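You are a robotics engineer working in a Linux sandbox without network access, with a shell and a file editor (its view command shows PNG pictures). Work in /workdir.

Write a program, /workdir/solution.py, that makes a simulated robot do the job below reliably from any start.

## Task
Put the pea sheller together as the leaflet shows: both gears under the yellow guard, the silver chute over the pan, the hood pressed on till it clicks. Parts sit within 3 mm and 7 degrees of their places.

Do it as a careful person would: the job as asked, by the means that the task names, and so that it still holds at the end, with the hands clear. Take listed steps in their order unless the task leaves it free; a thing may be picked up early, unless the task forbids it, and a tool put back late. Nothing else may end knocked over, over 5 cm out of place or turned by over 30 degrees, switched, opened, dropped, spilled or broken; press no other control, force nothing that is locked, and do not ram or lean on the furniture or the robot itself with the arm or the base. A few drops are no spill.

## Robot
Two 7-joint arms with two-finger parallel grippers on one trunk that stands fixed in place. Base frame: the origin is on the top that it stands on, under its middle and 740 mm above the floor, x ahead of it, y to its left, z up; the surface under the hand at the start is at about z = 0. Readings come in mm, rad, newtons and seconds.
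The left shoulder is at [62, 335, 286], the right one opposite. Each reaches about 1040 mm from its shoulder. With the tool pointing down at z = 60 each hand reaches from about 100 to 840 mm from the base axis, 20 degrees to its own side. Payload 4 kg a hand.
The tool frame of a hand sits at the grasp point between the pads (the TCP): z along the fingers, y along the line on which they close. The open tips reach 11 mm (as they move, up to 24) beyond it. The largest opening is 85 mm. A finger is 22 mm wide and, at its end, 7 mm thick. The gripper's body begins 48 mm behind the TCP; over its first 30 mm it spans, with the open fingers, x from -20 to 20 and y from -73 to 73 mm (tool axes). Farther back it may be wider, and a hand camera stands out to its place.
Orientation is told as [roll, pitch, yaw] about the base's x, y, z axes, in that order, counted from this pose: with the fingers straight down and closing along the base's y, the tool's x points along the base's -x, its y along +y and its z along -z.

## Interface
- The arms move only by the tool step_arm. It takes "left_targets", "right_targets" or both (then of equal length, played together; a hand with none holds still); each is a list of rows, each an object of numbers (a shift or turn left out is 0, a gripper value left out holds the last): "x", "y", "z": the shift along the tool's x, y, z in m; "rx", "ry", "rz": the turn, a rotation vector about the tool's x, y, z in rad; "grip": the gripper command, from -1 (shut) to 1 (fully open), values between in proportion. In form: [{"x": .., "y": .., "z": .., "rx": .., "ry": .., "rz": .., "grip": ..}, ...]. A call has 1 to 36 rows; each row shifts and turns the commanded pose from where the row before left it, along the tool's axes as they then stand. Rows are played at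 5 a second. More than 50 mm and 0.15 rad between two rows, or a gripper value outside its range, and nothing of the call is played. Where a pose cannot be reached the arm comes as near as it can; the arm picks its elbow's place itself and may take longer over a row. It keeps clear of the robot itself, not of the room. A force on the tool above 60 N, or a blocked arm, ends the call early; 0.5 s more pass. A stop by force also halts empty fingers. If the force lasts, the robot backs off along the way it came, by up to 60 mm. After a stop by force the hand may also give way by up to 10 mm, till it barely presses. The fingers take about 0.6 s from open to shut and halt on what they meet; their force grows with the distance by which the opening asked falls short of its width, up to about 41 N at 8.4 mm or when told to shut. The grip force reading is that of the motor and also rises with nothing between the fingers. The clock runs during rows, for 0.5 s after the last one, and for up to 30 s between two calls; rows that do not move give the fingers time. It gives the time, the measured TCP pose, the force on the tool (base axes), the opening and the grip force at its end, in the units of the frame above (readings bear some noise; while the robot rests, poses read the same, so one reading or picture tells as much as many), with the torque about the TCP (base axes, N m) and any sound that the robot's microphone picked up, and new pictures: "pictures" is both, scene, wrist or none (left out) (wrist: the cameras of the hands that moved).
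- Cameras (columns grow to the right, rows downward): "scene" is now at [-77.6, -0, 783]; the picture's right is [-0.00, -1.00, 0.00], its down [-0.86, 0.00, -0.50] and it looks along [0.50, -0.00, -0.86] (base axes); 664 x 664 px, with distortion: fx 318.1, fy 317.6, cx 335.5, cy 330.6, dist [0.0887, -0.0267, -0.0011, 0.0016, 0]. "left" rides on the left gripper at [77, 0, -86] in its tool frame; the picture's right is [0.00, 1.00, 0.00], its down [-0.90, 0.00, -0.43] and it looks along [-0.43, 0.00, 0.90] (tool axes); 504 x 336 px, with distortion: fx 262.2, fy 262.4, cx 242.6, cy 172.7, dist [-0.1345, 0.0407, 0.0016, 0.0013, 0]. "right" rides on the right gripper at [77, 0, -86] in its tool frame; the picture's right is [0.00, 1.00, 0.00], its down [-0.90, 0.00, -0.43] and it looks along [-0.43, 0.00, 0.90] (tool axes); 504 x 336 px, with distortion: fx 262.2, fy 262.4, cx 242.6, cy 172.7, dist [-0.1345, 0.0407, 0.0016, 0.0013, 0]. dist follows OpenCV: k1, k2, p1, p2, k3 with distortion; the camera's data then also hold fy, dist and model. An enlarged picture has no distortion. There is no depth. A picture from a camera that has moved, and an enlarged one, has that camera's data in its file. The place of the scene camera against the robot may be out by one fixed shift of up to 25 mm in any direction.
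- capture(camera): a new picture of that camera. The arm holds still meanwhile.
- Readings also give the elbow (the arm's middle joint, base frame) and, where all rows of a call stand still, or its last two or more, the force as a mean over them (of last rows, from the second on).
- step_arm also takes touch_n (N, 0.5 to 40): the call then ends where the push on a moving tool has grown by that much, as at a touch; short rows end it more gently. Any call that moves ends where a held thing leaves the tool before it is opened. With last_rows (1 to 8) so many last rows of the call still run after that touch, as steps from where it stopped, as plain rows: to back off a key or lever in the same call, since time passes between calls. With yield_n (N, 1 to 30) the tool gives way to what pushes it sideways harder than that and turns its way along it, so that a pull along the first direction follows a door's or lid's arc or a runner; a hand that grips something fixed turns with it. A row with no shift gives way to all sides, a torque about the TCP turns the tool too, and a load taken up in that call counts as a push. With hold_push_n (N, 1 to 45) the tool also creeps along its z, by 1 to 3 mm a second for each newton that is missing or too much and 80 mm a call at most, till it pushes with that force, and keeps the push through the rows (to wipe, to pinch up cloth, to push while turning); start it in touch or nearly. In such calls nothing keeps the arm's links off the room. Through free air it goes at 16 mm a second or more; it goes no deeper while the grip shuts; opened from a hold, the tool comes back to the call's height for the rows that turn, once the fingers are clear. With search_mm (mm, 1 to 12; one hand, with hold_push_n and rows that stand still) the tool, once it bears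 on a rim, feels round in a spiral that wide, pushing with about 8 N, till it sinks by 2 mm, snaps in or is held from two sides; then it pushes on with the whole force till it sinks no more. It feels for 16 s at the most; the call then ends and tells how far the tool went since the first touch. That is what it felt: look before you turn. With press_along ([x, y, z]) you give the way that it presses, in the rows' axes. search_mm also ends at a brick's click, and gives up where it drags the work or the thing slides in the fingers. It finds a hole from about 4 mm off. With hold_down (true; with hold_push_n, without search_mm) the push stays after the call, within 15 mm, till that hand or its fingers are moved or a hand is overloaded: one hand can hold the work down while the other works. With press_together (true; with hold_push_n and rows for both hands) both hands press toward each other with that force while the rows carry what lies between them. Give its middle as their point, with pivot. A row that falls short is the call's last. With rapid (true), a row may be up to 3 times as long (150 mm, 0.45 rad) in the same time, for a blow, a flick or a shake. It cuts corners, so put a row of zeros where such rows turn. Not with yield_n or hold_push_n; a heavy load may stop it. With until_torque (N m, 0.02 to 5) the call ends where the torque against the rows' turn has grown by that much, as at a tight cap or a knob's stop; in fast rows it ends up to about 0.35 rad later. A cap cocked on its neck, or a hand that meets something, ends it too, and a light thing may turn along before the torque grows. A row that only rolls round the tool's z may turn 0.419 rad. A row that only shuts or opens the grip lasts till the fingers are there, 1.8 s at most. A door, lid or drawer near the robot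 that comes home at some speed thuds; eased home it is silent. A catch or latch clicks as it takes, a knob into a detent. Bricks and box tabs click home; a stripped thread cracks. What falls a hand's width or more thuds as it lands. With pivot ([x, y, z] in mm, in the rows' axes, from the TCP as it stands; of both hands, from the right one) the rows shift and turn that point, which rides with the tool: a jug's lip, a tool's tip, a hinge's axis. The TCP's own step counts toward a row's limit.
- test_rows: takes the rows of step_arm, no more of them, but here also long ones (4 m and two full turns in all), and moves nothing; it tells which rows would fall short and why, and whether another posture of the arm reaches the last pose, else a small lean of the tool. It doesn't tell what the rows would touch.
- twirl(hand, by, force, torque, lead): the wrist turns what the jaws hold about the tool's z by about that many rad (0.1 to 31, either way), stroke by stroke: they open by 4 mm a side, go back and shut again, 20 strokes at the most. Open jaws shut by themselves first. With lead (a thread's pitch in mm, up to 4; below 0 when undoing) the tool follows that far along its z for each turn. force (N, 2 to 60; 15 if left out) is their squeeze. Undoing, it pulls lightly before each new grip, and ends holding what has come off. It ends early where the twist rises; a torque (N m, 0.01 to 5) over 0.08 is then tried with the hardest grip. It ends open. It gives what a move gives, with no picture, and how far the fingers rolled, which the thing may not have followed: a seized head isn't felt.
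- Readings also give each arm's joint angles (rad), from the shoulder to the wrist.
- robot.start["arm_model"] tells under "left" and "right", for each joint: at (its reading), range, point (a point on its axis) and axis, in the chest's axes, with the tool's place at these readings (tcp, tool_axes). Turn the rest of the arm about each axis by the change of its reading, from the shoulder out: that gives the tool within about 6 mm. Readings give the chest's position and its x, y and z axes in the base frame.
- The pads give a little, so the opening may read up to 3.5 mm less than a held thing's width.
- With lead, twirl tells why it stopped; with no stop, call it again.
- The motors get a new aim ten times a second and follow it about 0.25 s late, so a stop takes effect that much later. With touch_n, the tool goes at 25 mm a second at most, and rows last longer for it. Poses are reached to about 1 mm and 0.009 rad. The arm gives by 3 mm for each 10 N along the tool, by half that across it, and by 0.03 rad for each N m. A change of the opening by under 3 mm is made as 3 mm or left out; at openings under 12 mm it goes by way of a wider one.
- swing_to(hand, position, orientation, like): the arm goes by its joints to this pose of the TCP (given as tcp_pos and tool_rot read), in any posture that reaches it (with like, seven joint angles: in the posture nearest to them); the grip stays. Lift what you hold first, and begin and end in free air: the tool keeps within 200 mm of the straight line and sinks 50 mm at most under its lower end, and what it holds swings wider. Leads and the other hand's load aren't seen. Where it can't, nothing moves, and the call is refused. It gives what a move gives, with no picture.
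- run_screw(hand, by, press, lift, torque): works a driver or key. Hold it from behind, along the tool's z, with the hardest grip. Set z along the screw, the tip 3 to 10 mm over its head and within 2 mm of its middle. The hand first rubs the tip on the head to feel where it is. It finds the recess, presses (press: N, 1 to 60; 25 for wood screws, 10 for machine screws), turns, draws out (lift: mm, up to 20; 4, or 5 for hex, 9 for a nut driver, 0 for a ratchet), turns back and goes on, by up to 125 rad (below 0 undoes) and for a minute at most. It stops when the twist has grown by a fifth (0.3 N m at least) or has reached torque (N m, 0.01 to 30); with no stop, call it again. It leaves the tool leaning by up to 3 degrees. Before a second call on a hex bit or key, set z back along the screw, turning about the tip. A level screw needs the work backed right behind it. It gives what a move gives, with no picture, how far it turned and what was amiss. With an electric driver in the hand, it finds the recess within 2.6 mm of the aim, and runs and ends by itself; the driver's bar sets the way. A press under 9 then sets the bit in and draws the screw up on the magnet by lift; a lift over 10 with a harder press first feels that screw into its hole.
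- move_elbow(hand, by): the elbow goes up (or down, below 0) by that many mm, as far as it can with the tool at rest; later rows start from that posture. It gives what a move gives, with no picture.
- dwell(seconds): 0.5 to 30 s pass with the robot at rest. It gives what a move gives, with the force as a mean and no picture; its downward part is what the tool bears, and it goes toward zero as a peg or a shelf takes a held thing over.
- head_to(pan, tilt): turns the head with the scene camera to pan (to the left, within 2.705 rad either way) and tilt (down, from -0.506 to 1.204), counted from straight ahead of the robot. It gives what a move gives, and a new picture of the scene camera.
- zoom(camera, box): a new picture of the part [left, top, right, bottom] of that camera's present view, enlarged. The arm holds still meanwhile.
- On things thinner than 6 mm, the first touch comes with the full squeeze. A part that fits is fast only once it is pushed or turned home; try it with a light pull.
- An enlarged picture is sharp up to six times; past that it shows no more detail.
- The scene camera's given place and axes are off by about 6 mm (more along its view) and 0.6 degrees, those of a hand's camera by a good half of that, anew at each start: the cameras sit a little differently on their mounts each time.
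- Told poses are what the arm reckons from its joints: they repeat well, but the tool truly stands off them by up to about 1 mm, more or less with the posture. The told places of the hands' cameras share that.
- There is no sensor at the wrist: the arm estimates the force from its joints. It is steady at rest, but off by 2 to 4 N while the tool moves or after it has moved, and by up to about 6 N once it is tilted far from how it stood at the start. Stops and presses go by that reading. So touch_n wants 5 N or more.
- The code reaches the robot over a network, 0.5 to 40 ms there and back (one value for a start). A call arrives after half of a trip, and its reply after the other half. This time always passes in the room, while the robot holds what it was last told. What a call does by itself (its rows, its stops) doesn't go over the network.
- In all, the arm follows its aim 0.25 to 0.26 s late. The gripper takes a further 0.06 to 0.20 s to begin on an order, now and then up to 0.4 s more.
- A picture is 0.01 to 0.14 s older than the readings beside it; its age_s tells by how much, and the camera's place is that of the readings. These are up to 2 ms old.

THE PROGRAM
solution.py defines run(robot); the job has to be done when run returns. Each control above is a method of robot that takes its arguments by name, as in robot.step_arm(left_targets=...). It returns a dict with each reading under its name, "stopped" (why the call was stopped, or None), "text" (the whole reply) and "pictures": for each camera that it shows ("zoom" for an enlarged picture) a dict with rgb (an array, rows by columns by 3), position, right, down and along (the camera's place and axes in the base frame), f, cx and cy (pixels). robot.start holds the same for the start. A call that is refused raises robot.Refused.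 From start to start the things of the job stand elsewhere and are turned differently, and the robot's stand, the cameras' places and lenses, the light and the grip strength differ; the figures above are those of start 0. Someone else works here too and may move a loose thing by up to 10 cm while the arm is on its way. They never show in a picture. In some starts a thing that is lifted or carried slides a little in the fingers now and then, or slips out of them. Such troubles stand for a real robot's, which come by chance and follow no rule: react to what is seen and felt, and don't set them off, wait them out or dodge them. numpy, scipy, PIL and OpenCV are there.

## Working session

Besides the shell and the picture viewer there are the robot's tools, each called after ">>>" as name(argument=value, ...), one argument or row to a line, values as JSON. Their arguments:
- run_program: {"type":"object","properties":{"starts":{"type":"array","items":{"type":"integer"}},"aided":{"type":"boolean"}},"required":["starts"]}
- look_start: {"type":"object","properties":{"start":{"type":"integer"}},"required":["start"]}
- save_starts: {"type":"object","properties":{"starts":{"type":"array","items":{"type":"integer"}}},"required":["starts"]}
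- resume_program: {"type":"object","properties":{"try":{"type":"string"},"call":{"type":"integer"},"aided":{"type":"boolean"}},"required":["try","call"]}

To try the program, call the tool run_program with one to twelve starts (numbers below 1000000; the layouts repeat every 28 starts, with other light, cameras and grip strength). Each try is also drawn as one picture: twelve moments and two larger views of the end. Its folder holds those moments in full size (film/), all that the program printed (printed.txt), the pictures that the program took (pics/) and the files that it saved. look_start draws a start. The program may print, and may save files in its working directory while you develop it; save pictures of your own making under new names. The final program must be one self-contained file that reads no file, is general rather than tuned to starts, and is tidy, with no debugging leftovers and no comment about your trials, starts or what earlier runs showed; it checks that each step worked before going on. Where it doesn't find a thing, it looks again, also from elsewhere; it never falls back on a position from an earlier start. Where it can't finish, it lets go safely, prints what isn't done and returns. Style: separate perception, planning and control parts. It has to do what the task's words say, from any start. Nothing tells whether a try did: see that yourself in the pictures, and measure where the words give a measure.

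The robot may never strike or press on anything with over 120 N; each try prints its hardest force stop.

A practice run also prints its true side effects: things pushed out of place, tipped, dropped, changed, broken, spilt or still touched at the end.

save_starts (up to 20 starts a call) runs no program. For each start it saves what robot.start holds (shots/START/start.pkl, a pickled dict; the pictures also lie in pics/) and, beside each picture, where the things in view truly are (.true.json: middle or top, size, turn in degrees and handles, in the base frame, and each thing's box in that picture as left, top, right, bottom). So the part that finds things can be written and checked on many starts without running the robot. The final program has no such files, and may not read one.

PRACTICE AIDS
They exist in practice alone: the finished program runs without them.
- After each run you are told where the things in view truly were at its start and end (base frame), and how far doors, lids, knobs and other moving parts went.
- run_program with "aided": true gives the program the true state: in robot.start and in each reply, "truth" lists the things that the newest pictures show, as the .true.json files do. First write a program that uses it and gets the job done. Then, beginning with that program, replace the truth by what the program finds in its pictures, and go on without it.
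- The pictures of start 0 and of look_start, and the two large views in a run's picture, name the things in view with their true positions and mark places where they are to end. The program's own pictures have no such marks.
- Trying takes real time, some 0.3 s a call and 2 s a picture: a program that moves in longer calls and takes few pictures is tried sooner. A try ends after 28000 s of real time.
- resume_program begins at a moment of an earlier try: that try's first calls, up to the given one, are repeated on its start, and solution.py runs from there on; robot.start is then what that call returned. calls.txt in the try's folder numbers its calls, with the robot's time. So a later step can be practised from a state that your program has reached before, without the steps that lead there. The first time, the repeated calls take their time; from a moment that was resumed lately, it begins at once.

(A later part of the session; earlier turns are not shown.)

>>> run_program(
  starts=[224,225,226,227,228,229,230,231,232,233,234,235],
)

```text
start 224: the program ran to its end; ended at 737 s after 453 calls; force stops 0; side effects: none; picture: runs/029_start224/film.png
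truly, at the start (base frame, mm): pea pan middle [522.0, -221.0, 17.0], turned 130.0 degrees; bronze bearing middle [198.0, 190.0, 7.0], turned -35.0 degrees; bronze bearing middle [215.0, -317.0, 7.0], turned 159.0 degrees; nylon bearing middle [217.0, -200.0, 13.0], turned 136.0 degrees; nylon bearing middle [443.0, 103.0, 13.0], turned -175.0 degrees; pressure block middle [282.0, 46.0, 10.0], turned -125.0 degrees; pressure block middle [401.0, -182.0, 10.0], turned 64.0 degrees; crank roller middle [782.0, -136.0, 11.0], turned -2.0 degrees; plain roller middle [730.0, 36.0, 16.0], turned 77.0 degrees; feed chute middle [309.0, 134.0, 23.0], turned 171.0 degrees; hull chute middle [278.0, -45.0, 18.0], turned 4.0 degrees; gear guard middle [129.0, -202.0, 38.0], turned -29.0 degrees; roller hood middle [921.0, 75.0, 16.0], turned 137.0 degrees
truly, at the end (base frame, mm): pea pan middle [491.0, -98.0, 35.0], turned -180.0 degrees; bronze bearing middle [444.0, -30.0, 93.0], turned 0.0 degrees; bronze bearing middle [536.0, -30.0, 93.0], turned -180.0 degrees; nylon bearing middle [536.0, -30.0, 113.0], turned -180.0 degrees; nylon bearing middle [444.0, -30.0, 113.0], turned -180.0 degrees; pressure block middle [444.0, -30.0, 137.0], turned 180.0 degrees; pressure block middle [536.0, -30.0, 137.0], turned 0.0 degrees; crank roller middle [507.0, -30.0, 74.0], turned 0.0 degrees; plain roller middle [482.0, -30.0, 126.0], turned 0.0 degrees; feed chute middle [490.0, -85.0, 107.0], turned 0.0 degrees; hull chute middle [490.0, 25.0, 102.0], turned 0.0 degrees; gear guard middle [419.0, -29.0, 110.0], turned 0.0 degrees; roller hood middle [490.0, -30.0, 154.0], turned -180.0 degrees

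start 225: the program ran to its end; ended at 1062 s after 640 calls; force stops 0; side effects: none; picture: runs/029_start225/film.png
truly, at the start (base frame, mm): pea pan middle [307.0, 151.0, 17.0], turned -75.0 degrees; bronze bearing middle [342.0, -256.0, 7.0], turned -114.0 degrees; bronze bearing middle [132.0, -28.0, 7.0], turned -97.0 degrees; nylon bearing middle [228.0, -53.0, 13.0], turned -55.0 degrees; nylon bearing middle [525.0, -154.0, 13.0], turned 42.0 degrees; pressure block middle [139.0, -80.0, 10.0], turned -132.0 degrees; pressure block middle [284.0, -212.0, 10.0], turned -53.0 degrees; crank roller middle [675.0, -226.0, 11.0], turned 9.0 degrees; plain roller middle [543.0, -40.0, 13.0], turned -113.0 degrees; feed chute middle [62.0, -175.0, 23.0], turned -11.0 degrees; hull chute middle [28.0, 128.0, 18.0], turned 117.0 degrees; gear guard middle [196.0, 30.0, 38.0], turned 116.0 degrees; roller hood middle [851.0, -21.0, 16.0], turned 87.0 degrees; leaflet middle [621.0, 311.0, 133.0], turned 4.0 degrees; roller rest middle [640.0, -10.0, 14.0], turned 0.0 degrees
truly, at the end (base frame, mm): pea pan middle [390.0, -97.0, 35.0], turned 0.0 degrees; bronze bearing middle [344.0, -30.0, 93.0], turned 180.0 degrees; nylon bearing middle [344.0, -30.0, 113.0], turned 0.0 degrees; nylon bearing middle [436.0, -30.0, 113.0], turned 0.0 degrees; pressure block middle [344.0, -30.0, 137.0], turned -180.0 degrees; pressure block middle [436.0, -30.0, 137.0], turned -1.0 degrees; crank roller middle [406.0, -30.0, 74.0], turned 0.0 degrees; plain roller middle [381.0, -29.0, 126.0], turned 0.0 degrees; feed chute middle [145.0, -245.0, 37.0], turned -14.0 degrees; hull chute middle [390.0, 25.0, 102.0], turned 0.0 degrees; gear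 guard middle [196.0, 30.0, 38.0], turned 116.0 degrees; roller hood middle [851.0, -21.0, 16.0], turned 87.0 degrees

start 226: the program ran to its end; ended at 487 s after 296 calls; force stops 0; side effects: none; picture: runs/029_start226/film.png
truly, at the start (base frame, mm): pea pan middle [666.0, 82.0, 17.0], turned -43.0 degrees; bronze bearing middle [350.0, -207.0, 7.0], turned 143.0 degrees; bronze bearing middle [236.0, 149.0, 7.0], turned -89.0 degrees; nylon bearing middle [443.0, -194.0, 13.0], turned -50.0 degrees; nylon bearing middle [323.0, -278.0, 13.0], turned -57.0 degrees; pressure block middle [571.0, 128.0, 10.0], turned 40.0 degrees; pressure block middle [461.0, 135.0, 10.0], turned 82.0 degrees; crank roller middle [791.0, -118.0, 11.0], turned 0.0 degrees; plain roller middle [741.0, -213.0, 13.0], turned 173.0 degrees; feed chute middle [151.0, -24.0, 23.0], turned -97.0 degrees; hull chute middle [355.0, 154.0, 18.0], turned -106.0 degrees; gear guard middle [24.0, 102.0, 38.0], turned -172.0 degrees; roller hood middle [832.0, 9.0, 16.0], turned -57.0 degrees
truly, at the end (base frame, mm): pea pan middle [440.0, -98.0, 35.0], turned 0.0 degrees; bronze bearing middle [394.0, -30.0, 93.0], turned 180.0 degrees; bronze bearing middle [486.0, -30.0, 93.0], turned 0.0 degrees; nylon bearing middle [394.0, -30.0, 113.0], turned 0.0 degrees; nylon bearing middle [486.0, -30.0, 113.0], turned 0.0 degrees; pressure block middle [394.0, -30.0, 137.0], turned 0.0 degrees; pressure block middle [486.0, -30.0, 137.0], turned -1.0 degrees; crank roller middle [458.0, -30.0, 74.0], turned 0.0 degrees; feed chute middle [441.0, -85.0, 107.0], turned 0.0 degrees; hull chute middle [441.0, 25.0, 102.0], turned 0.0 degrees; gear guard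 middle [369.0, -30.0, 110.0], turned 0.0 degrees; roller hood middle [440.0, -30.0, 154.0], turned 0.0 degrees

start 227: the program ran to its end; ended at 627 s after 370 calls; force stops 0; side effects: none; picture: runs/029_start227/film.png
truly, at the start (base frame, mm): pea pan middle [675.0, -165.0, 17.0], turned 97.0 degrees; bronze bearing middle [423.0, 131.0, 7.0], turned 151.0 degrees; bronze bearing middle [278.0, 9.0, 7.0], turned 29.0 degrees; nylon bearing middle [510.0, 76.0, 13.0], turned -46.0 degrees; nylon bearing middle [267.0, -318.0, 13.0], turned -114.0 degrees; pressure block middle [452.0, -199.0, 10.0], turned -91.0 degrees; pressure block middle [352.0, 62.0, 10.0], turned -141.0 degrees; crank roller middle [841.0, -93.0, 11.0], turned 0.0 degrees; plain roller middle [809.0, 91.0, 13.0], turned 113.0 degrees; feed chute middle [69.0, -125.0, 23.0], turned -179.0 degrees; hull chute middle [355.0, -241.0, 18.0], turned -12.0 degrees; gear guard middle [135.0, -37.0, 38.0], turned -149.0 degrees; roller hood middle [935.0, 45.0, 16.0], turned -18.0 degrees
truly, at the end (base frame, mm): pea pan middle [490.0, -97.0, 35.0], turned 180.0 degrees; bronze bearing middle [536.0, -30.0, 93.0], turned -180.0 degrees; bronze bearing middle [444.0, -30.0, 93.0], turned 0.0 degrees; nylon bearing middle [444.0, -30.0, 113.0], turned 0.0 degrees; nylon bearing middle [536.0, -30.0, 113.0], turned 180.0 degrees; pressure block middle [536.0, -30.0, 137.0], turned 179.0 degrees; pressure block middle [444.0, -30.0, 137.0], turned 180.0 degrees; crank roller middle [507.0, -30.0, 74.0], turned 0.0 degrees; plain roller middle [482.0, -31.0, 126.0], turned 0.0 degrees; feed chute middle [490.0, -85.0, 107.0], turned 0.0 degrees; hull chute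 middle [490.0, 25.0, 102.0], turned 0.0 degrees; gear guard middle [419.0, -30.0, 110.0], turned 1.0 degrees; roller hood middle [490.0, -30.0, 154.0], turned 0.0 degrees

start 228: the program ran to its end; ended at 591 s after 365 calls; force stops 0; side effects: none; picture: runs/029_start228/film.png
truly, at the start (base frame, mm): pea pan middle [419.0, -224.0, 17.0], turned 165.0 degrees; bronze bearing middle [501.0, 62.0, 7.0], turned -74.0 degrees; bronze bearing middle [326.0, -145.0, 7.0], turned 91.0 degrees; nylon bearing middle [215.0, -16.0, 13.0], turned -54.0 degrees; nylon bearing middle [228.0, -198.0, 13.0], turned -17.0 degrees; pressure block middle [288.0, 121.0, 10.0], turned 58.0 degrees; pressure block middle [240.0, 182.0, 10.0], turned 105.0 degrees; crank roller middle [863.0, -196.0, 11.0], turned 19.0 degrees; plain roller middle [676.0, -235.0, 13.0], turned -152.0 degrees; feed chute middle [16.0, -110.0, 23.0], turned -19.0 degrees; hull chute middle [380.0, 174.0, 18.0], turned -48.0 degrees; gear guard middle [611.0, 117.0, 38.0], turned 51.0 degrees; roller hood middle [860.0, 71.0, 16.0], turned -176.0 degrees; leaflet middle [743.0, 284.0, 133.0], turned -7.0 degrees
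truly, at the end (base frame, mm): pea pan middle [490.0, -97.0, 35.0], turned 180.0 degrees; bronze bearing middle [536.0, -30.0, 93.0], turned 0.0 degrees; bronze bearing middle [444.0, -30.0, 93.0], turned 180.0 degrees; pressure block middle [444.0, -30.0, 137.0], turned 0.0 degrees; crank roller middle [507.0, -30.0, 74.0], turned 0.0 degrees; plain roller middle [482.0, -30.0, 126.0], turned 0.0 degrees; feed chute middle [491.0, -85.0, 107.0], turned 0.0 degrees; hull chute middle [491.0, 25.0, 102.0], turned 0.0 degrees; gear guard middle [419.0, -30.0, 110.0], turned 0.0 degrees; roller hood middle [490.0, -30.0, 154.0], turned 180.0 degrees

start 229: the program ran to its end; ended at 738 s after 443 calls; force stops 0; side effects: none; picture: runs/029_start229/film.png
truly, at the start (base frame, mm): pea pan middle [521.0, -265.0, 17.0], turned -128.0 degrees; bronze bearing middle [326.0, 176.0, 7.0], turned 47.0 degrees; bronze bearing middle [309.0, 7.0, 7.0], turned -179.0 degrees; nylon bearing middle [516.0, 135.0, 13.0], turned 1.0 degrees; nylon bearing middle [225.0, -106.0, 13.0], turned -125.0 degrees; pressure block middle [569.0, 162.0, 10.0], turned -13.0 degrees; pressure block middle [178.0, 30.0, 10.0], turned -19.0 degrees; crank roller middle [845.0, -247.0, 11.0], turned 18.0 degrees; plain roller middle [756.0, 79.0, 13.0], turned 155.0 degrees; feed chute middle [357.0, -233.0, 23.0], turned 105.0 degrees; hull chute middle [172.0, 175.0, 18.0], turned 22.0 degrees; gear guard middle [397.0, 66.0, 38.0], turned 67.0 degrees; roller hood middle [909.0, -11.0, 16.0], turned 32.0 degrees
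truly, at the end (base frame, mm): pea pan middle [490.0, -98.0, 35.0], turned -180.0 degrees; bronze bearing middle [536.0, -30.0, 93.0], turned 0.0 degrees; bronze bearing middle [444.0, -29.0, 93.0], turned 180.0 degrees; nylon bearing middle [444.0, -30.0, 113.0], turned 0.0 degrees; nylon bearing middle [536.0, -30.0, 113.0], turned 180.0 degrees; pressure block middle [444.0, -30.0, 137.0], turned 0.0 degrees; crank roller middle [508.0, -30.0, 74.0], turned 0.0 degrees; plain roller middle [482.0, -30.0, 126.0], turned 0.0 degrees; feed chute middle [491.0, -85.0, 107.0], turned 0.0 degrees; hull chute middle [491.0, 25.0, 102.0], turned 0.0 degrees; gear guard middle [418.0, -30.0, 110.0], turned 0.0 degrees; roller hood middle [490.0, -30.0, 154.0], turned 0.0 degrees

start 230: the program ran to its end; ended at 588 s after 354 calls; force stops 0; side effects: none; picture: runs/029_start230/film.png
truly, at the start (base frame, mm): pea pan middle [498.0, -289.0, 17.0], turned -84.0 degrees; bronze bearing middle [170.0, -44.0, 7.0], turned -110.0 degrees; bronze bearing middle [474.0, -203.0, 7.0], turned -156.0 degrees; nylon bearing middle [183.0, -206.0, 13.0], turned 82.0 degrees; nylon bearing middle [468.0, 152.0, 13.0], turned 126.0 degrees; pressure block middle [193.0, 162.0, 10.0], turned 127.0 degrees; pressure block middle [324.0, -190.0, 10.0], turned 38.0 degrees; crank roller middle [760.0, -95.0, 11.0], turned -1.0 degrees; plain roller middle [453.0, 61.0, 13.0], turned -2.0 degrees; feed chute middle [51.0, -190.0, 23.0], turned -77.0 degrees; hull chute middle [314.0, -24.0, 18.0], turned -162.0 degrees; gear guard middle [196.0, -97.0, 38.0], turned 106.0 degrees; roller hood middle [752.0, -309.0, 16.0], turned 150.0 degrees
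truly, at the end (base frame, mm): pea pan middle [490.0, -97.0, 35.0], turned 0.0 degrees; bronze bearing middle [444.0, -29.0, 93.0], turned 180.0 degrees; nylon bearing middle [444.0, -30.0, 113.0], turned -180.0 degrees; pressure block middle [444.0, -30.0, 137.0], turned 1.0 degrees; crank roller middle [508.0, -30.0, 74.0], turned 0.0 degrees; plain roller middle [482.0, -30.0, 126.0], turned 0.0 degrees; feed chute middle [490.0, -85.0, 107.0], turned 0.0 degrees; hull chute middle [490.0, 25.0, 102.0], turned 0.0 degrees; gear guard middle [419.0, -30.0, 110.0], turned 0.0 degrees; roller hood middle [490.0, -30.0, 154.0], turned 180.0 degrees

start 231: the program ran to its end; ended at 474 s after 307 calls; force stops 0; side effects: none; picture: runs/029_start231/film.png
truly, at the start (base frame, mm): pea pan middle [459.0, -239.0, 17.0], turned 3.0 degrees; bronze bearing middle [353.0, 21.0, 7.0], turned 75.0 degrees; bronze bearing middle [237.0, 30.0, 7.0], turned 88.0 degrees; nylon bearing middle [285.0, 247.0, 13.0], turned -132.0 degrees; nylon bearing middle [456.0, -52.0, 13.0], turned 139.0 degrees; pressure block middle [319.0, 169.0, 10.0], turned 77.0 degrees; pressure block middle [388.0, 164.0, 10.0], turned -54.0 degrees; crank roller middle [216.0, -404.0, 11.0], turned -81.0 degrees; plain roller middle [383.0, -395.0, 18.0], turned -173.0 degrees; feed chute middle [106.0, 210.0, 23.0], turned -54.0 degrees; hull chute middle [388.0, 240.0, 18.0], turned -174.0 degrees; gear guard middle [522.0, 92.0, 38.0], turned 10.0 degrees; roller hood middle [466.0, -504.0, 16.0], turned -84.0 degrees; roller rest middle [324.0, -381.0, 14.0], turned -86.0 degrees; leaflet middle [652.0, -398.0, 133.0], turned -84.0 degrees
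truly, at the end (base frame, mm): pea pan middle [251.0, -140.0, 35.0], turned 90.0 degrees; bronze bearing middle [320.0, -186.0, 93.0], turned 90.0 degrees; bronze bearing middle [320.0, -94.0, 93.0], turned 90.0 degrees; nylon bearing middle [320.0, -186.0, 113.0], turned -90.0 degrees; nylon bearing middle [320.0, -94.0, 113.0], turned 90.0 degrees; pressure block middle [320.0, -94.0, 137.0], turned 90.0 degrees; pressure block middle [320.0, -186.0, 137.0], turned -90.0 degrees; crank roller middle [320.0, -158.0, 74.0], turned -90.0 degrees; plain roller middle [320.0, -132.0, 126.0], turned -90.0 degrees; feed chute middle [265.0, -140.0, 107.0], turned -90.0 degrees; hull chute middle [375.0, -141.0, 102.0], turned -90.0 degrees; gear guard middle [320.0, -68.0, 110.0], turned -90.0 degrees; roller hood middle [320.0, -140.0, 154.0], turned -90.0 degrees

start 232: the program ran to its end; ended at 563 s after 322 calls; force stops 0; side effects: none; picture: runs/029_start232/film.png
truly, at the start (base frame, mm): pea pan middle [760.0, -273.0, 17.0], turned 33.0 degrees; bronze bearing middle [318.0, -99.0, 7.0], turned -75.0 degrees; bronze bearing middle [290.0, -258.0, 7.0], turned -5.0 degrees; nylon bearing middle [333.0, 148.0, 13.0], turned 36.0 degrees; nylon bearing middle [485.0, 158.0, 13.0], turned -100.0 degrees; pressure block middle [254.0, -128.0, 10.0], turned 6.0 degrees; pressure block middle [364.0, -210.0, 10.0], turned -91.0 degrees; crank roller middle [854.0, -118.0, 11.0], turned -1.0 degrees; plain roller middle [730.0, 66.0, 13.0], turned 160.0 degrees; feed chute middle [99.0, -182.0, 23.0], turned 11.0 degrees; hull chute middle [164.0, 192.0, 18.0], turned 52.0 degrees; gear guard middle [485.0, -181.0, 38.0], turned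 156.0 degrees; roller hood middle [915.0, 97.0, 16.0], turned 13.0 degrees
truly, at the end (base frame, mm): pea pan middle [490.0, -99.0, 35.0], turned -180.0 degrees; bronze bearing middle [444.0, -29.0, 93.0], turned 0.0 degrees; bronze bearing middle [536.0, -30.0, 93.0], turned 0.0 degrees; nylon bearing middle [444.0, -30.0, 113.0], turned 0.0 degrees; nylon bearing middle [536.0, -30.0, 113.0], turned -180.0 degrees; pressure block middle [444.0, -29.0, 137.0], turned 0.0 degrees; pressure block middle [536.0, -30.0, 137.0], turned 179.0 degrees; crank roller middle [506.0, -30.0, 74.0], turned 0.0 degrees; plain roller middle [481.0, -30.0, 126.0], turned 0.0 degrees; feed chute middle [490.0, -85.0, 107.0], turned 0.0 degrees; hull chute middle [491.0, 25.0, 102.0], turned 0.0 degrees; gear guard middle [418.0, -30.0, 110.0], turned 0.0 degrees; roller hood middle [490.0, -30.0, 154.0], turned 0.0 degrees

start 233: the program ran to its end; ended at 515 s after 325 calls; force stops 0; side effects: none; picture: runs/029_start233/film.png
truly, at the start (base frame, mm): pea pan middle [741.0, 96.0, 17.0], turned -28.0 degrees; bronze bearing middle [453.0, 159.0, 7.0], turned 157.0 degrees; bronze bearing middle [285.0, -84.0, 7.0], turned -90.0 degrees; nylon bearing middle [307.0, 183.0, 13.0], turned 15.0 degrees; nylon bearing middle [341.0, 32.0, 13.0], turned 7.0 degrees; pressure block middle [141.0, 132.0, 10.0], turned 62.0 degrees; pressure block middle [324.0, -19.0, 10.0], turned -131.0 degrees; crank roller middle [772.0, -252.0, 11.0], turned -27.0 degrees; plain roller middle [642.0, -25.0, 13.0], turned -95.0 degrees; feed chute middle [200.0, -112.0, 23.0], turned 105.0 degrees; hull chute middle [179.0, 33.0, 18.0], turned -98.0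 degrees; gear guard middle [379.0, -177.0, 38.0], turned -59.0 degrees; roller hood middle [893.0, -41.0, 16.0], turned -55.0 degrees
truly, at the end (base frame, mm): pea pan middle [491.0, -98.0, 35.0], turned 0.0 degrees; bronze bearing middle [444.0, -30.0, 93.0], turned 180.0 degrees; bronze bearing middle [536.0, -30.0, 93.0], turned 0.0 degrees; nylon bearing middle [536.0, -30.0, 113.0], turned 0.0 degrees; nylon bearing middle [444.0, -30.0, 113.0], turned 0.0 degrees; pressure block middle [444.0, -30.0, 137.0], turned 179.0 degrees; crank roller middle [507.0, -30.0, 74.0], turned 0.0 degrees; plain roller middle [482.0, -31.0, 126.0], turned 0.0 degrees; feed chute middle [490.0, -85.0, 107.0], turned 0.0 degrees; hull chute middle [490.0, 25.0, 102.0], turned 0.0 degrees; gear guard middle [419.0, -30.0, 110.0], turned 0.0 degrees; roller hood middle [490.0, -30.0, 154.0], turned 0.0 degrees

start 234: the program ran to its end; ended at 544 s after 344 calls; force stops 0; side effects: none; picture: runs/029_start234/film.png
truly, at the start (base frame, mm): pea pan middle [551.0, -242.0, 17.0], turned -46.0 degrees; bronze bearing middle [325.0, 68.0, 7.0], turned 128.0 degrees; bronze bearing middle [126.0, 84.0, 7.0], turned -106.0 degrees; nylon bearing middle [198.0, 100.0, 13.0], turned 22.0 degrees; nylon bearing middle [30.0, -228.0, 13.0], turned -113.0 degrees; pressure block middle [293.0, 4.0, 10.0], turned 111.0 degrees; pressure block middle [123.0, -175.0, 10.0], turned -1.0 degrees; crank roller middle [755.0, -193.0, 11.0], turned -9.0 degrees; plain roller middle [634.0, 67.0, 13.0], turned 149.0 degrees; feed chute middle [369.0, -235.0, 23.0], turned -91.0 degrees; hull chute middle [182.0, -44.0, 18.0], turned 2.0 degrees;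 gear guard middle [490.0, 128.0, 38.0], turned -57.0 degrees; roller hood middle [998.0, -75.0, 16.0], turned -70.0 degrees
truly, at the end (base frame, mm): pea pan middle [490.0, -97.0, 35.0], turned 0.0 degrees; bronze bearing middle [444.0, -30.0, 93.0], turned -180.0 degrees; nylon bearing middle [444.0, -30.0, 113.0], turned 0.0 degrees; pressure block middle [444.0, -30.0, 137.0], turned 180.0 degrees; crank roller middle [506.0, -30.0, 74.0], turned 0.0 degrees; plain roller middle [482.0, -30.0, 126.0], turned 0.0 degrees; feed chute middle [491.0, -85.0, 107.0], turned 0.0 degrees; hull chute middle [491.0, 25.0, 102.0], turned 0.0 degrees; gear guard middle [419.0, -30.0, 110.0], turned 0.0 degrees; roller hood middle [490.0, -30.0, 154.0], turned 0.0 degrees

start 235: the program ran to its end; ended at 487 s after 303 calls; force stops 0; side effects: none; picture: runs/029_start235/film.png
truly, at the start (base frame, mm): pea pan middle [678.0, 106.0, 17.0], turned -105.0 degrees; bronze bearing middle [513.0, -319.0, 7.0], turned 21.0 degrees; bronze bearing middle [328.0, 59.0, 7.0], turned -35.0 degrees; nylon bearing middle [195.0, -130.0, 13.0], turned 71.0 degrees; nylon bearing middle [137.0, -74.0, 13.0], turned -171.0 degrees; pressure block middle [492.0, -263.0, 10.0], turned 162.0 degrees; pressure block middle [270.0, -173.0, 10.0], turned 12.0 degrees; crank roller middle [744.0, -121.0, 11.0], turned -16.0 degrees; plain roller middle [450.0, 92.0, 13.0], turned -150.0 degrees; feed chute middle [257.0, -23.0, 23.0], turned 84.0 degrees; hull chute middle [121.0, 87.0, 18.0], turned 34.0 degrees; gear guard middle [264.0, 114.0, 38.0], turned 24.0 degrees; roller hood middle [888.0, 50.0, 16.0], turned 142.0 degrees
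truly, at the end (base frame, mm): pea pan middle [490.0, -98.0, 35.0], turned 180.0 degrees; bronze bearing middle [444.0, -30.0, 93.0], turned 0.0 degrees; bronze bearing middle [536.0, -30.0, 93.0], turned 0.0 degrees; nylon bearing middle [536.0, -30.0, 113.0], turned 0.0 degrees; pressure block middle [444.0, -30.0, 137.0], turned -179.0 degrees; pressure block middle [536.0, -30.0, 137.0], turned 1.0 degrees; crank roller middle [508.0, -30.0, 74.0], turned 0.0 degrees; plain roller middle [482.0, -30.0, 126.0], turned 0.0 degrees; feed chute middle [490.0, -85.0, 107.0], turned 0.0 degrees; hull chute middle [490.0, 25.0, 102.0], turned 0.0 degrees; gear guard middle [418.0, -30.0, 110.0], turned 0.0 degrees; roller hood middle [490.0, -30.0, 154.0], turned 180.0 degrees
```

```bash
cd /workdir && python dev/sum.py 029 short | cut -c1-420; grep -v "travel .* True\|swing\|test:\|EXTRA {'stopped\|discover_leaflet\|overview None" runs/029_start225/log.txt | sed -n '/fit ==== 10/,$p' | cut -c1-200 | head -120
```

```text
224: [crank roller slipped]@112 [haul crank 4 0.65 0.40 at [ 173. -104. 38.] ]@136 [home pea 0.63/0.62 1.0 0.04]@136 cra:l45*p2 [left hand fell short of where it was sent.]@155x3 way_out@170 pla:r22* hoo:l44* [hood slipped]@390 [haul hood 4 0.70 0.52 at [139. 174. 14.] ]@415 [home pea 0.85/0.47 1.1 0.02]@415 [home gear 0.76/0.47 0.6 0.00]@415 way_out@416 probe@438 DONE cpu 151 sim736.9
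225: [feed chute slipped]@249 [haul feed c 4 0.32 0.94 at [ -5. -67. 111.] ]@274 [home pea 0.91/0.78 1.6 0.01]@274 [haul feed c 4 0.23 0.77 at [ -3. -66. 54.] ]@305 [home pea 0.81/0.65 0.8 0.01]@305 inspect@312 face@312 [there is no way to take feed chute.]@316 [haul feed c 4 0.35 0.74 at [ 14. -59. 55.] ]@347 [home pea 0.74/0.59 2.1 0.00]@347 inspect@354 face@354 [haul feed c 3 0.64 1.00 at [ 2. -22. 36.] ]@376 [hom
226: DONE cpu 65 sim486.6
227: cra:r22* [crank roller slipped]@112 cra:r22*s0.2 [crank roller slipped]@128 cra:r22* [crank roller slipped]@146 pla:l33* probe@334 hoo:l33p2 DONE cpu 103 sim627.3
228: bro:r0*p1 cra:r22* [nylon bearing slipped]@178 [haul nylon 4 0.39 0.38 at [-59. -10. 107.] ]@202 [home pea 0.77/0.84 0.8 0.01]@202 DONE cpu 117 sim590.7
229: look cra:r22* [fingers did not close on crank roller.]@117 cra:r22* [plain roller slipped]@203 [pressure block slipped]@241 [haul pressu 4 0.70 0.72 at [-134. 31. 8.] ]@265 [home pea 0.81/0.50 1.3 0.01]@265 pre:r0*p1 hoo:r44* probe@428 DONE cpu 229 sim737.8
230: [bronze bearing slipped]@71 [haul bronze 4 0.35 0.33 at [-60. -32. 82.] ]@95 [home pea 0.85/0.70 0.8 0.01]@95 pla:r0*p1 DONE cpu 118 sim587.6
231: [fingers did not close on bronze bearing.]@71 DONE cpu 68 sim473.6
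232: cra:r22* hoo:l33s0.4 DONE cpu 78 sim562.8
233: hoo:l44*s0.2 DONE cpu 73 sim514.8
234: nyl:l11*p1 hoo:r55*p1 DONE cpu 84 sim544.2
235: probe@289 DONE cpu 69 sim487.1
 369.1 #227 fit ==== 10 feed chute
 385.7 #234    locate_afresh feed chute 0.91 shown 1.00 at [  61.19 -173.85   22.8 ]  moved 1.4 turned 0
 392.9 #242    locate_afresh feed chute 0.77 shown 1.00 at [  61.47 -174.13   22.8 ]  moved 0.4 turned 0
 392.9 #243 pick left feed chute final=True pinch 0 lean 0 skew 0.0 open 78
 397.8 #245    feel True off [ 0.25  0.38 -0.23] F [-1.2 -0.9  0.4]
 400.8 #247    pick width 56.0/56 q [ 1.78  0.76  0.35  1.64 -0.34  0.8  -2.67]
 403.1 #249    STOP stopped in row 9 (left hand): the held thing left the tool; the commanded pose is now the measured one [('left_force', [0.8, -0.6, -1.0])]
 403.1 #249    EXTRA {'heard': 'thud, thud', 'stopped in row 9 (left hand)': 'the held thing left the tool; the commanded pose is now the measured one'}
 403.1 #249    travel left False to [388.87 -83.29 197.22] off [-184.52  -50.11   10.98] 5.8 w 47.3
 403.1 #249 PRINT Setback: the feed chute slipped out of the fingers.
 403.1 #249 recover 
 403.1 #249 hunt 
 421.3 #274 PRINT haul feed c 4 0.32 shown 0.94 at [ -5. -67. 111.] 
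 421.3 #274 PRINT home pea  0.91/0.78 1.6 0.01
 421.3 #274 survey 
 457.2 #281    locate_near frame 0.77 shown 0.69 at [388.63 -54.33  73.8 ]  moved 0.5
 457.2 #281    discover missing {}
 457.2 #281    discover missing {'feed chute': 1}
 457.2 #281 hunt 
 478.9 #305 PRINT haul feed c 4 0.23 shown 0.77 at [ -3. -66.  54.] 
 478.9 #305 PRINT home pea  0.81/0.65 0.8 0.01
 478.9 #305 survey 
 515.0 #312    locate_near frame 0.77 shown 0.69 at [388.47 -54.57  74.02]  moved 0.7
 515.0 #312    discover missing {}
 515.0 #312    discover missing {'feed chute': 1}
 515.0 #312 search 
 515.0 #312    discover missing {} feed chute [ 144. -244.   37.] ;
 515.0 #312 inspect 
 515.0 #312 face 
 531.1 #315    locate_afresh feed chute 0.69 shown 0.98 at [ 145.06 -243.4    36.86]  moved 0.7 turned 1
 531.1 #316 PRINT Setback: there is no way to take the feed chute.
 531.1 #316 recover 
 531.1 #316 survey 
 540.3 #323    locate_near frame 0.78 shown 0.68 at [389.14 -54.64  72.9 ]  moved 0.6
 540.3 #323    discover missing {}
 540.3 #323    discover missing {'feed chute': 1}
 540.3 #323 hunt 
 559.8 #347 PRINT haul feed c 4 0.35 shown 0.74 at [ 14. -59.  55.] 
 559.8 #347 PRINT home pea  0.74/0.59 2.1 0.00
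 559.8 #347 survey 
 596.2 #354    locate_near frame 0.77 shown 0.69 at [388.61 -54.49  73.81]  moved 0.5
 596.2 #354    discover missing {}
 596.2 #354    discover missing {'feed chute': 1}
 596.2 #354 search 
 596.2 #354    discover missing {} feed chute [ 144. -244.   37.] ;
 596.2 #354 inspect 
 596.2 #354 face 
 611.5 #357    locate_afresh feed chute 0.69 shown 0.98 at [ 144.95 -244.06   36.86]  moved 0.6 turned 0
 611.5 #358 hunt 
 627.5 #376 PRINT haul feed c 3 0.64 shown 1.00 at [  2. -22.  36.] 
 627.5 #376 PRINT home pea  0.00/0.00 0.0 0.00
 627.5 #376 PRINT Setback: there is no way to take the feed chute.
 627.5 #376 recover 
 627.5 #376 survey 
 644.0 #383    locate_near frame 0.77 shown 0.68 at [389.06 -54.61  73.01]  moved 0.5
 644.0 #383    discover missing {}
 644.0 #383    discover missing {}
 644.0 #383 inspect 
 644.0 #383 face 
 651.8 #386    locate_afresh feed chute 0.69 shown 0.98 at [ 145.07 -243.59   36.86]  moved 0.7 turned 1
 651.8 #387 hunt 
 668.9 #405 PRINT haul feed c 3 0.63 shown 1.00 at [  2. -22.  36.] 
 668.9 #405 PRINT home pea  0.00/0.00 0.0 0.00
 668.9 #405 PRINT Setback: there is no way to take the feed chute.
 668.9 #405 recover 
 668.9 #405 survey 
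 693.0 #412    locate_near frame 0.76 shown 0.69 at [388.64 -54.53  73.78]  moved 0.4
 693.0 #412    discover missing {}
 693.0 #412    discover missing {}
 693.0 #412 inspect 
 693.0 #412 face 
 700.6 #415    locate_afresh feed chute 0.69 shown 0.98 at [ 144.92 -243.35   36.86]  moved 0.9 turned 1
 700.6 #416 hunt 
 717.6 #434 PRINT haul feed c 3 0.63 shown 1.00 at [  2. -22.  37.] 
 717.6 #434 PRINT home pea  0.00/0.00 0.0 0.00
 717.6 #434 PRINT Setback: there is no way to take the feed chute.
 717.6 #434 recover 
 717.6 #434 survey 
 740.0 #441    locate_near frame 0.76 shown 0.69 at [388.89 -54.58  73.23]  moved 0.2
 740.0 #441    discover missing {}
 740.0 #441    discover missing {}
 740.0 #441 inspect 
 740.0 #441 face 
 747.5 #444    locate_afresh feed chute 0.68 shown 0.98 at [ 145.17 -243.45   36.86]  moved 0.6 turned 1
 747.5 #445 hunt 
 764.4 #463 PRINT haul feed c 3 0.64 shown 1.00 at [  2. -22.  37.] 
 764.4 #463 PRINT home pea  0.00/0.00 0.0 0.00
 764.4 #463 PRINT Setback: there is no way to take the feed chute.
 764.4 #463 recover 
 764.4 #463 survey 
 783.3 #470    locate_near frame 0.77 shown 0.69 at [388.93 -54.58  73.3 ]  moved 0.1
 783.3 #470    discover missing {}
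 783.3 #470    discover missing {}
 783.3 #470 inspect 
 783.3 #470 face 
 791.1 #473    locate_afresh feed chute 0.69 shown 0.98 at [ 144.91 -243.62   36.86]  moved 0.5 turned 1
 791.1 #474 hunt 
 808.5 #492 PRINT haul feed c 3 0.63 shown 1.00 at [  2. -22.  36.] 
 808.5 #492 PRINT home pea  0.00/0.00 0.0 0.00
 808.5 #492 PRINT Setback: there is no way to take the feed chute.
 808.5 #492 recover 
 808.5 #492 survey 
 833.3 #499    locate_near frame 0.77 shown 0.69 at [388.82 -54.55  73.43]  moved 0.0
 833.3 #499    discover missing {}
 833.3 #499    discover missing {}
 833.3 #499 inspect 
 833.3 #499 face 
 841.0 #502    locate_afresh feed chute 0.69 shown 0.98 at [ 144.93 -243.4    36.86]  moved 0.7 turned 1
 841.0 #503 hunt 
 858.6 #521 PRINT haul feed c 3 0.65 shown 1.00 at [  2. -22.  37.] 
 858.6 #521 PRINT home pea  0.00/0.00 0.0 0.00
 858.6 #521 PRINT Setback: there is no way to take the feed chute.
 858.6 #521 recover 
 858.6 #521 survey 
 876.1 #528    locate_near frame 0.76 shown 0.69 at [388.83 -54.56  73.41]  moved 0.0
 876.1 #528    discover missing {}
 876.1 #528    discover missing {}
 876.1 #528 inspect 
 876.1 #528 face 
 883.8 #531    locate_afresh feed chute 0.68 shown 0.98 at [ 144.93 -243.16   36.86]  moved 0.5 turned 1
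```

```bash
cd /workdir && python dev/cases.py size=760,hiders=True '029_start225:n in (312,315) and name in ("overview","locate_afresh")'; sed -n 191,347p src/40_planning.py; sed -n 553,690p src/40_planning.py
```

```text
@dataclass(eq=False)
class Grasp:
    pinch: Pinch
    closing: np.ndarray     # the tool's pose in the part's axes as the jaws begin to close
    held: np.ndarray        # the same once the part has turned square with the pads
    cost: float


@dataclass(eq=False)
class Laying:
    """A way to lay a held part down."""
    down: np.ndarray        # the side on which it comes to rest
    rest: np.ndarray        # its pose then
    release: np.ndarray     # its pose when it is let go, from which it may tip over into the other
    cost: float

    def moved(self, by):
        return replace(self, rest=by @ self.rest, release=by @ self.release)


@dataclass(eq=False)
class Load:
    kind: Kind
    grip: np.ndarray        # the part's pose in the tool's axes
    width: float


@dataclass(eq=False)
class Transfer:
    """How to bring a thing to its seat or, where that can't be done at once, to a better place on the table."""
    arm: object
    thing: Thing
    grasp: Grasp
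    opening: float
    path: list              # from where the hand is to where it looks at the thing
    lift: list              # the shifts by which it is raised from where it lies
    target: np.ndarray      # its pose when it is let go
    laying: Laying          # None if that is in its seat


def lean_of(tool):
    return np.arccos(np.clip(-tool[2, 2], -1, 1))


def awkwardness(lean):
    """A cost for a hand that leans; from an eighth of a turn on, the arm can do so in few places."""
    return 1.2 * abs(lean) + 12 * max(0, abs(lean) - .75) ** 2


def height_of(tool, width):
    """How high above the table the hand's lowest point is."""
    return tool[2, 3] + np.min(draw_hand(round(width)).verts @ tool[2, :3])


def manner_of(grasp):
    """How the hand is turned against the part, roughly."""
    return tuple(np.round(grasp.closing[:3, :3], 1).flat)


def either_way(amounts):
    return dict.fromkeys(sign * amount for amount in amounts for sign in SIDES)


def bites(kind, pinch, held):
    """Whether both pads get enough of a part."""
    x, y, z = apply(inverse(held), kind.shape.skin).T
    covered = (np.abs(x) < 11) & (z < tip_reach(pinch.width) - .5)
    least = 18 / (2 * kind.shape.step) ** 2
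    return all(np.sum(covered & (side * y > pinch.width / 2 - 2)) > least for side in SIDES)


def underside(thing):
    """The direction in a thing's own axes that points down: the nearest on which it can rest, unless it is tilted."""
    down, actual = thing.kind.down_of(thing.pose)[0], -thing.pose[2, :3]
    return tuple(down if down @ actual > .97 else unit(np.round(actual, 1)))


@functools.cache
def grasps_of(kind, down):
    """All grasps of a part that lies with that side down, the easiest first."""
    down, grasps = np.array(down), []
    floor = np.max(kind.shape.verts @ down)
    for pinch in kind.pinches:
        cant = abs(pinch.axis @ down)
        if cant > .85:
            continue
        point = np.array(pinch.point, float)
        sink = unit(down - pinch.axis * (pinch.axis @ down))
        depths = list(dict.fromkeys(min(depth, floor - point @ down - 3.2) for depth in pinch.depths))
        for side, tilt, depth, slide in itertools.product(SIDES, np.radians(np.arange(-66, 67, 11)), depths,
                                                          either_way(pinch.slides)):
            across = side * pinch.axis
            ahead = np.cross(across, sink)
            along = sink * np.cos(tilt) + ahead * np.sin(tilt)
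            tips = sink * (depth - 11 * abs(np.sin(tilt))) + ahead * (slide + 7 * np.sin(tilt))
            tips = point + (along * depth if pinch.radial else tips)
            held = pose(tips - along * tip_reach(pinch.width), np.c_[np.cross(across, along), across, along])
            cost = pinch.cost + 2 * cant + awkwardness(tilt) + .35 * depths.index(depth) + .3 * np.sqrt(abs(slide))
            if height_of(kind.resting(down, 0, 0, 0) @ held, pinch.width) > 1.5 and bites(kind, pinch, held):
                grasps += [Grasp(pinch, turned_about(held, point, down * skew), held, cost + 3 * abs(skew))
                           for skew in either_way(pinch.skews)]
    return sorted(grasps, key=lambda grasp: grasp.cost)


def layings(kind, held, width, most_fall):
    """The ways to lay down a part that is held so, with its middle over the origin. Where the hand would have to
    lean far the part may be let go tilted, and where the hand can't get low enough it falls a little."""
    for down, rest in kind.rests:
        lean, way = lean_of(rest @ held), unit((rest @ held)[:3, 2] * (1, 1, 0))
        releases = [rest]
        if .8 < lean < 2 and len(kind.downs) > 2:
            edge, limit = kind.tipping(rest, way)
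            releases.append(turned_about(rest, edge, np.cross(Z, way) * np.clip(limit - .35, 0, lean - .5)))
        for release in releases:
            tool, tilt = release @ held, angle_between(rest, release)
            fall = max(0, 2 - height_of(tool, width))
            if lean_of(tool) < 1.2 and fall < most_fall:
                cost = awkwardness(lean_of(tool)) + 2 * abs(tool[2, 1]) + 2.5 * tilt + .3 * fall
                yield Laying(down, rest, shifted(release, Z * fall), cost - 8 * kind.readiness(down))


@functools.cache
def layings_after(kind, down, grasp):
    """The ways to lay a part down again after a grasp: if it lay level, with the same side down or a readier one."""
    tilted, readiness = np.max(np.array(kind.downs) @ down) < .99, kind.readiness(np.array(down))
    return [laying for laying in layings(kind, grasp.held, grasp.pinch.width, 3.5)
            if tilted or laying.down @ down > .99 or kind.readiness(laying.down) > readiness + .3]


@functools.cache
def handiest(kind, down):
    """The few grasps, each with the hand turned differently, that best help a part on."""
    moves = sorted(((grasp.cost + laying.cost, grasp) for grasp in grasps_of(kind, down)
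                    for laying in layings_after(kind, down, grasp)), key=lambda move: move[0])
    best = {}
    for cost, grasp in moves:
        if cost < moves[0][0] + 1:
            best.setdefault(manner_of(grasp), grasp)
    return list(best.values())[:4]


def spin_between(a, b):
    """The turn about the upright that takes one pose nearest to the other."""
    change = b[:3, :3] @ a[:3, :3].T
    return np.arctan2(change[1, 0] - change[0, 1], change[0, 0] + change[1, 1])


def backed(tool, distance):
    return tool @ pose(-distance * Z)


def between(start, goal, longest, widest=.14, fewest=1):
    """Poses along the straight way to the goal, no more than so far and so wide apart."""
    count = int(np.ceil(max(fewest, gap_between(start, goal) / longest, angle_between(start, goal) / widest)))
    return [part_way(start, goal, share) for share in np.arange(1, count + 1) / count]


        def clearance(shift):
            return self.hand_clearance(shifted(tool, shift), load.width, obstacles, load, 300)
        least = min(1, clearance(5 * Z)) - 1
        for reach, angle in [(0, 0), *itertools.product((15, 35), np.arange(8) * np.pi / 4)]:
            aside = turn(Z * angle) @ (reach, 0, 5)
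            if all(clearance(aside + Z * rise) > least + reach / 15 for rise in (0, 20, 40, 65, 90)):
                return [5 * Z, aside] * bool(reach) + [aside + 20 * Z]
        return None

    def carry(self, arm, thing, grasp, opening, target, hover, laying=None):
        """A transfer by this grasp, if the arm can make all of it."""
        tool, load = thing.pose @ grasp.closing, Load(thing.kind, inverse(grasp.held), grasp.pinch.width)
        end, others = target @ grasp.held, self.obstacles(arm, thing)
        lift = self.can_hold(arm, end, others) and self.lift(tool, load, others)
        if not lift:
            return None
        look, lifted, above = backed(tool, LOOK_BACK), shifted(tool, lift[-1]), shifted(end, Z * hover)
        approaches = self.routes(arm, arm.joints, arm.tool, look, others + [thing], opening)
        for path, joints in itertools.islice(approaches, 2):
            joints = self.trace(arm, joints, [look, tool, lifted], others)
            if joints is None:
                continue
            for onward, last in itertools.islice(self.routes(arm, joints, lifted, above, others, load.width, load), 2):
                if (self.trace(arm, last, [above, end], others) is not None
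                        and self.confirm(arm, path + [tool] + onward + [end])):
                    return Transfer(arm, thing, grasp, opening, path, lift, target, laying)
        return None

    def first_of(self, options, attempt):
        """What 'attempt' makes of the cheapest option that has room at both ends. An option is a cost, an arm, a
        thing, a grasp and an aim; after one has failed, those that only hold the part a little differently are left."""
        opening_for, failed = functools.cache(self.opening_for), set()
        for _, arm, thing, grasp, aim in sorted(options, key=lambda option: option[0]):
            manner = (arm, thing, id(getattr(aim, 'rest', aim)), manner_of(grasp))
            opening = manner not in failed and opening_for(arm, thing, grasp)
            transfer = opening and attempt(arm, thing, grasp, opening, aim)
            if transfer:
                return transfer
            if opening and transfer is None:
                failed.add(manner)
        return None

    def direct(self, step, picks):
        """A transfer straight into the frame."""
        def attempt(arm, thing, grasp, opening, target):
            return (self.can_seat(arm, step, target, grasp.held, grasp.pinch.width)
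                    and self.carry(arm, thing, grasp, opening, target, step.mouth + HOVER - step.seat[2]))
        options = []
        for (cost, arm, thing, grasp), target in itertools.product(picks, self.seat_poses(step)):
            tool = target @ grasp.held
            if lean_of(tool) < step.lean:
                cost += lean_of(tool) + self.strain(arm, tool) + .08 * abs(spin_between(thing.pose @ grasp.held, tool))
                options += [(cost, arm, thing, grasp, target)] * int(cost < np.inf)
        return self.first_of(options, attempt)

    def can_take(self, kind, down, at, obstacles):
        """Whether a part that lies at a pose has plenty of room for one of its handiest grasps."""
        tools = [(at @ grasp.held, min(85, grasp.pinch.width + 30)) for grasp in handiest(kind, tuple(down))]
        return any(self.hand_clearance(shifted(tool, 6 * Z), width, obstacles, most=150) > 7
                   and any(self.strain(arm, tool) < .6 and self.can_hold(arm, tool, [self.bench.frame])
                           for arm in self.arms) for tool, width in tools)

    def spots(self, arm, load, laying, near, but=None, away_from=None):
        """That way to lay a load down, moved to each free place on the table where the hand can do so and the part
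        can be taken again, unlike any where it has lain before. The roomy places come first."""
        kind, held, width = load.kind, inverse(load.grip), min(85, load.width + 20)
        grid = np.stack(np.meshgrid(np.arange(140, 720, 35), np.arange(-600, 500, 35)), axis=-1).reshape(-1, 2)
        reach = np.min([np.linalg.norm(grid - other.chain.shoulder[:2], axis=1) for other in self.arms], axis=0)
        grid = grid[(self.bench.within_table(grid) > 15) & (reach > 270) & (reach < 650)]
        if away_from:
            grid = grid[np.linalg.norm(grid - away_from.centre[:2], axis=1) > ELBOW_ROOM + kind.shape.radius]
        others = self.obstacles(arm, but)
        obstacles = others + [arm.foot]
        former = [thing.pose for thing in self.bench.taken + [but] if thing and thing.kind is kind]
        for room, (x, y) in itertools.product((18, 6), grid[np.argsort(np.linalg.norm(grid - near[:2, 3], axis=1))]):
            if min(body.clearance(np.array([(x, y, 10.)]), 18) for body in obstacles) < room:
                continue
            spots = [laying.moved(planar(x, y, yaw)) for yaw in np.arange(12) * np.pi / 6]
            for spot in sorted(spots, key=lambda spot: angle_between(spot.release @ held, near)):
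                points, tool = apply(spot.rest, feelers(kind.shape, 150)), spot.release @ held
                if (self.strain(arm, tool) < .6 and self.bench.within_table(points).min() > room - 18
                        and all(gap_between(spot.rest, at) > 60 or angle_between(spot.rest, at) > .7 for at in former)
                        and self.can_hold(arm, tool, others)
                        and min(body.clearance(points) for body in obstacles) > room
                        and self.hand_clearance(backed(tool, 30), width, obstacles, most=150) > room / 2
                        and self.hand_clearance(shifted(tool, 4 * Z), width, obstacles, most=150) > 3
                        and self.can_take(kind, spot.down, spot.rest, obstacles)):
                    yield spot

    def indirect(self, picks, away_from=None):
        """A transfer to a place on the table from which the part is easier to take, turned upright if it isn't."""
        def attempt(arm, thing, grasp, opening, laying):
            load = Load(thing.kind, inverse(grasp.held), grasp.pinch.width)
            spots = self.spots(arm, load, laying, thing.pose @ grasp.closing, thing, away_from)
            transfers = (self.carry(arm, thing, grasp, opening, spot.release, 25, spot)
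                         for spot in itertools.islice(spots, 0, 12, 3))
            return next(filter(None, transfers), None)
        options = []
        for thing, group in itertools.groupby(picks, lambda pick: pick[2]):
            down = underside(thing)
            options += [(cost + laying.cost, arm, thing, grasp, laying) for cost, arm, _, grasp in group
                        for laying in layings_after(thing.kind, down, grasp)]
        return self.first_of(options, attempt)

    def way_down(self, arm):
        """A way for a hand to lay down what it holds, or None."""
        load = arm.load
        ways = layings(load.kind, inverse(load.grip), load.width, 20)
        for laying in sorted(ways, key=lambda laying: laying.cost):
            for spot in itertools.islice(self.spots(arm, load, laying, arm.tool), 0, 60, 3):
                if self.route(arm, shifted(spot.release @ inverse(load.grip), 25 * Z)):
                    return spot
        return None

    def transfer(self, step, things):
        picks = list(self.picks(things))
        return self.direct(step, picks) or self.indirect(picks)

    def clearing(self, thing, neighbours):
        """A transfer that takes one of these neighbours away from a thing that is hemmed in, the nearest first."""
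        points = apply(thing.pose, feelers(thing.shape, 150))
        for other in sorted(neighbours, key=lambda other: np.linalg.norm(points - other.centre, axis=1).min()):
            transfer = self.indirect(self.picks([other]), thing)
            if transfer:
                return transfer
        return None

    @staticmethod
    def lookouts(arm, target, distance, bearings):
        """Poses from which the hand's camera looks at a point, turned by these angles from its shoulder's line."""
        toward = np.arctan2(*(target - arm.chain.shoulder)[1::-1])
        for bearing, tilt in bearings:
            tool = pose(rotation=turn(Z * (toward + bearing * arm.chain.side)) @ TOOL_DOWN @ turn(Y * tilt))
            yield shifted(tool, target - apply(tool @ arm.mount, distance * Z))
```

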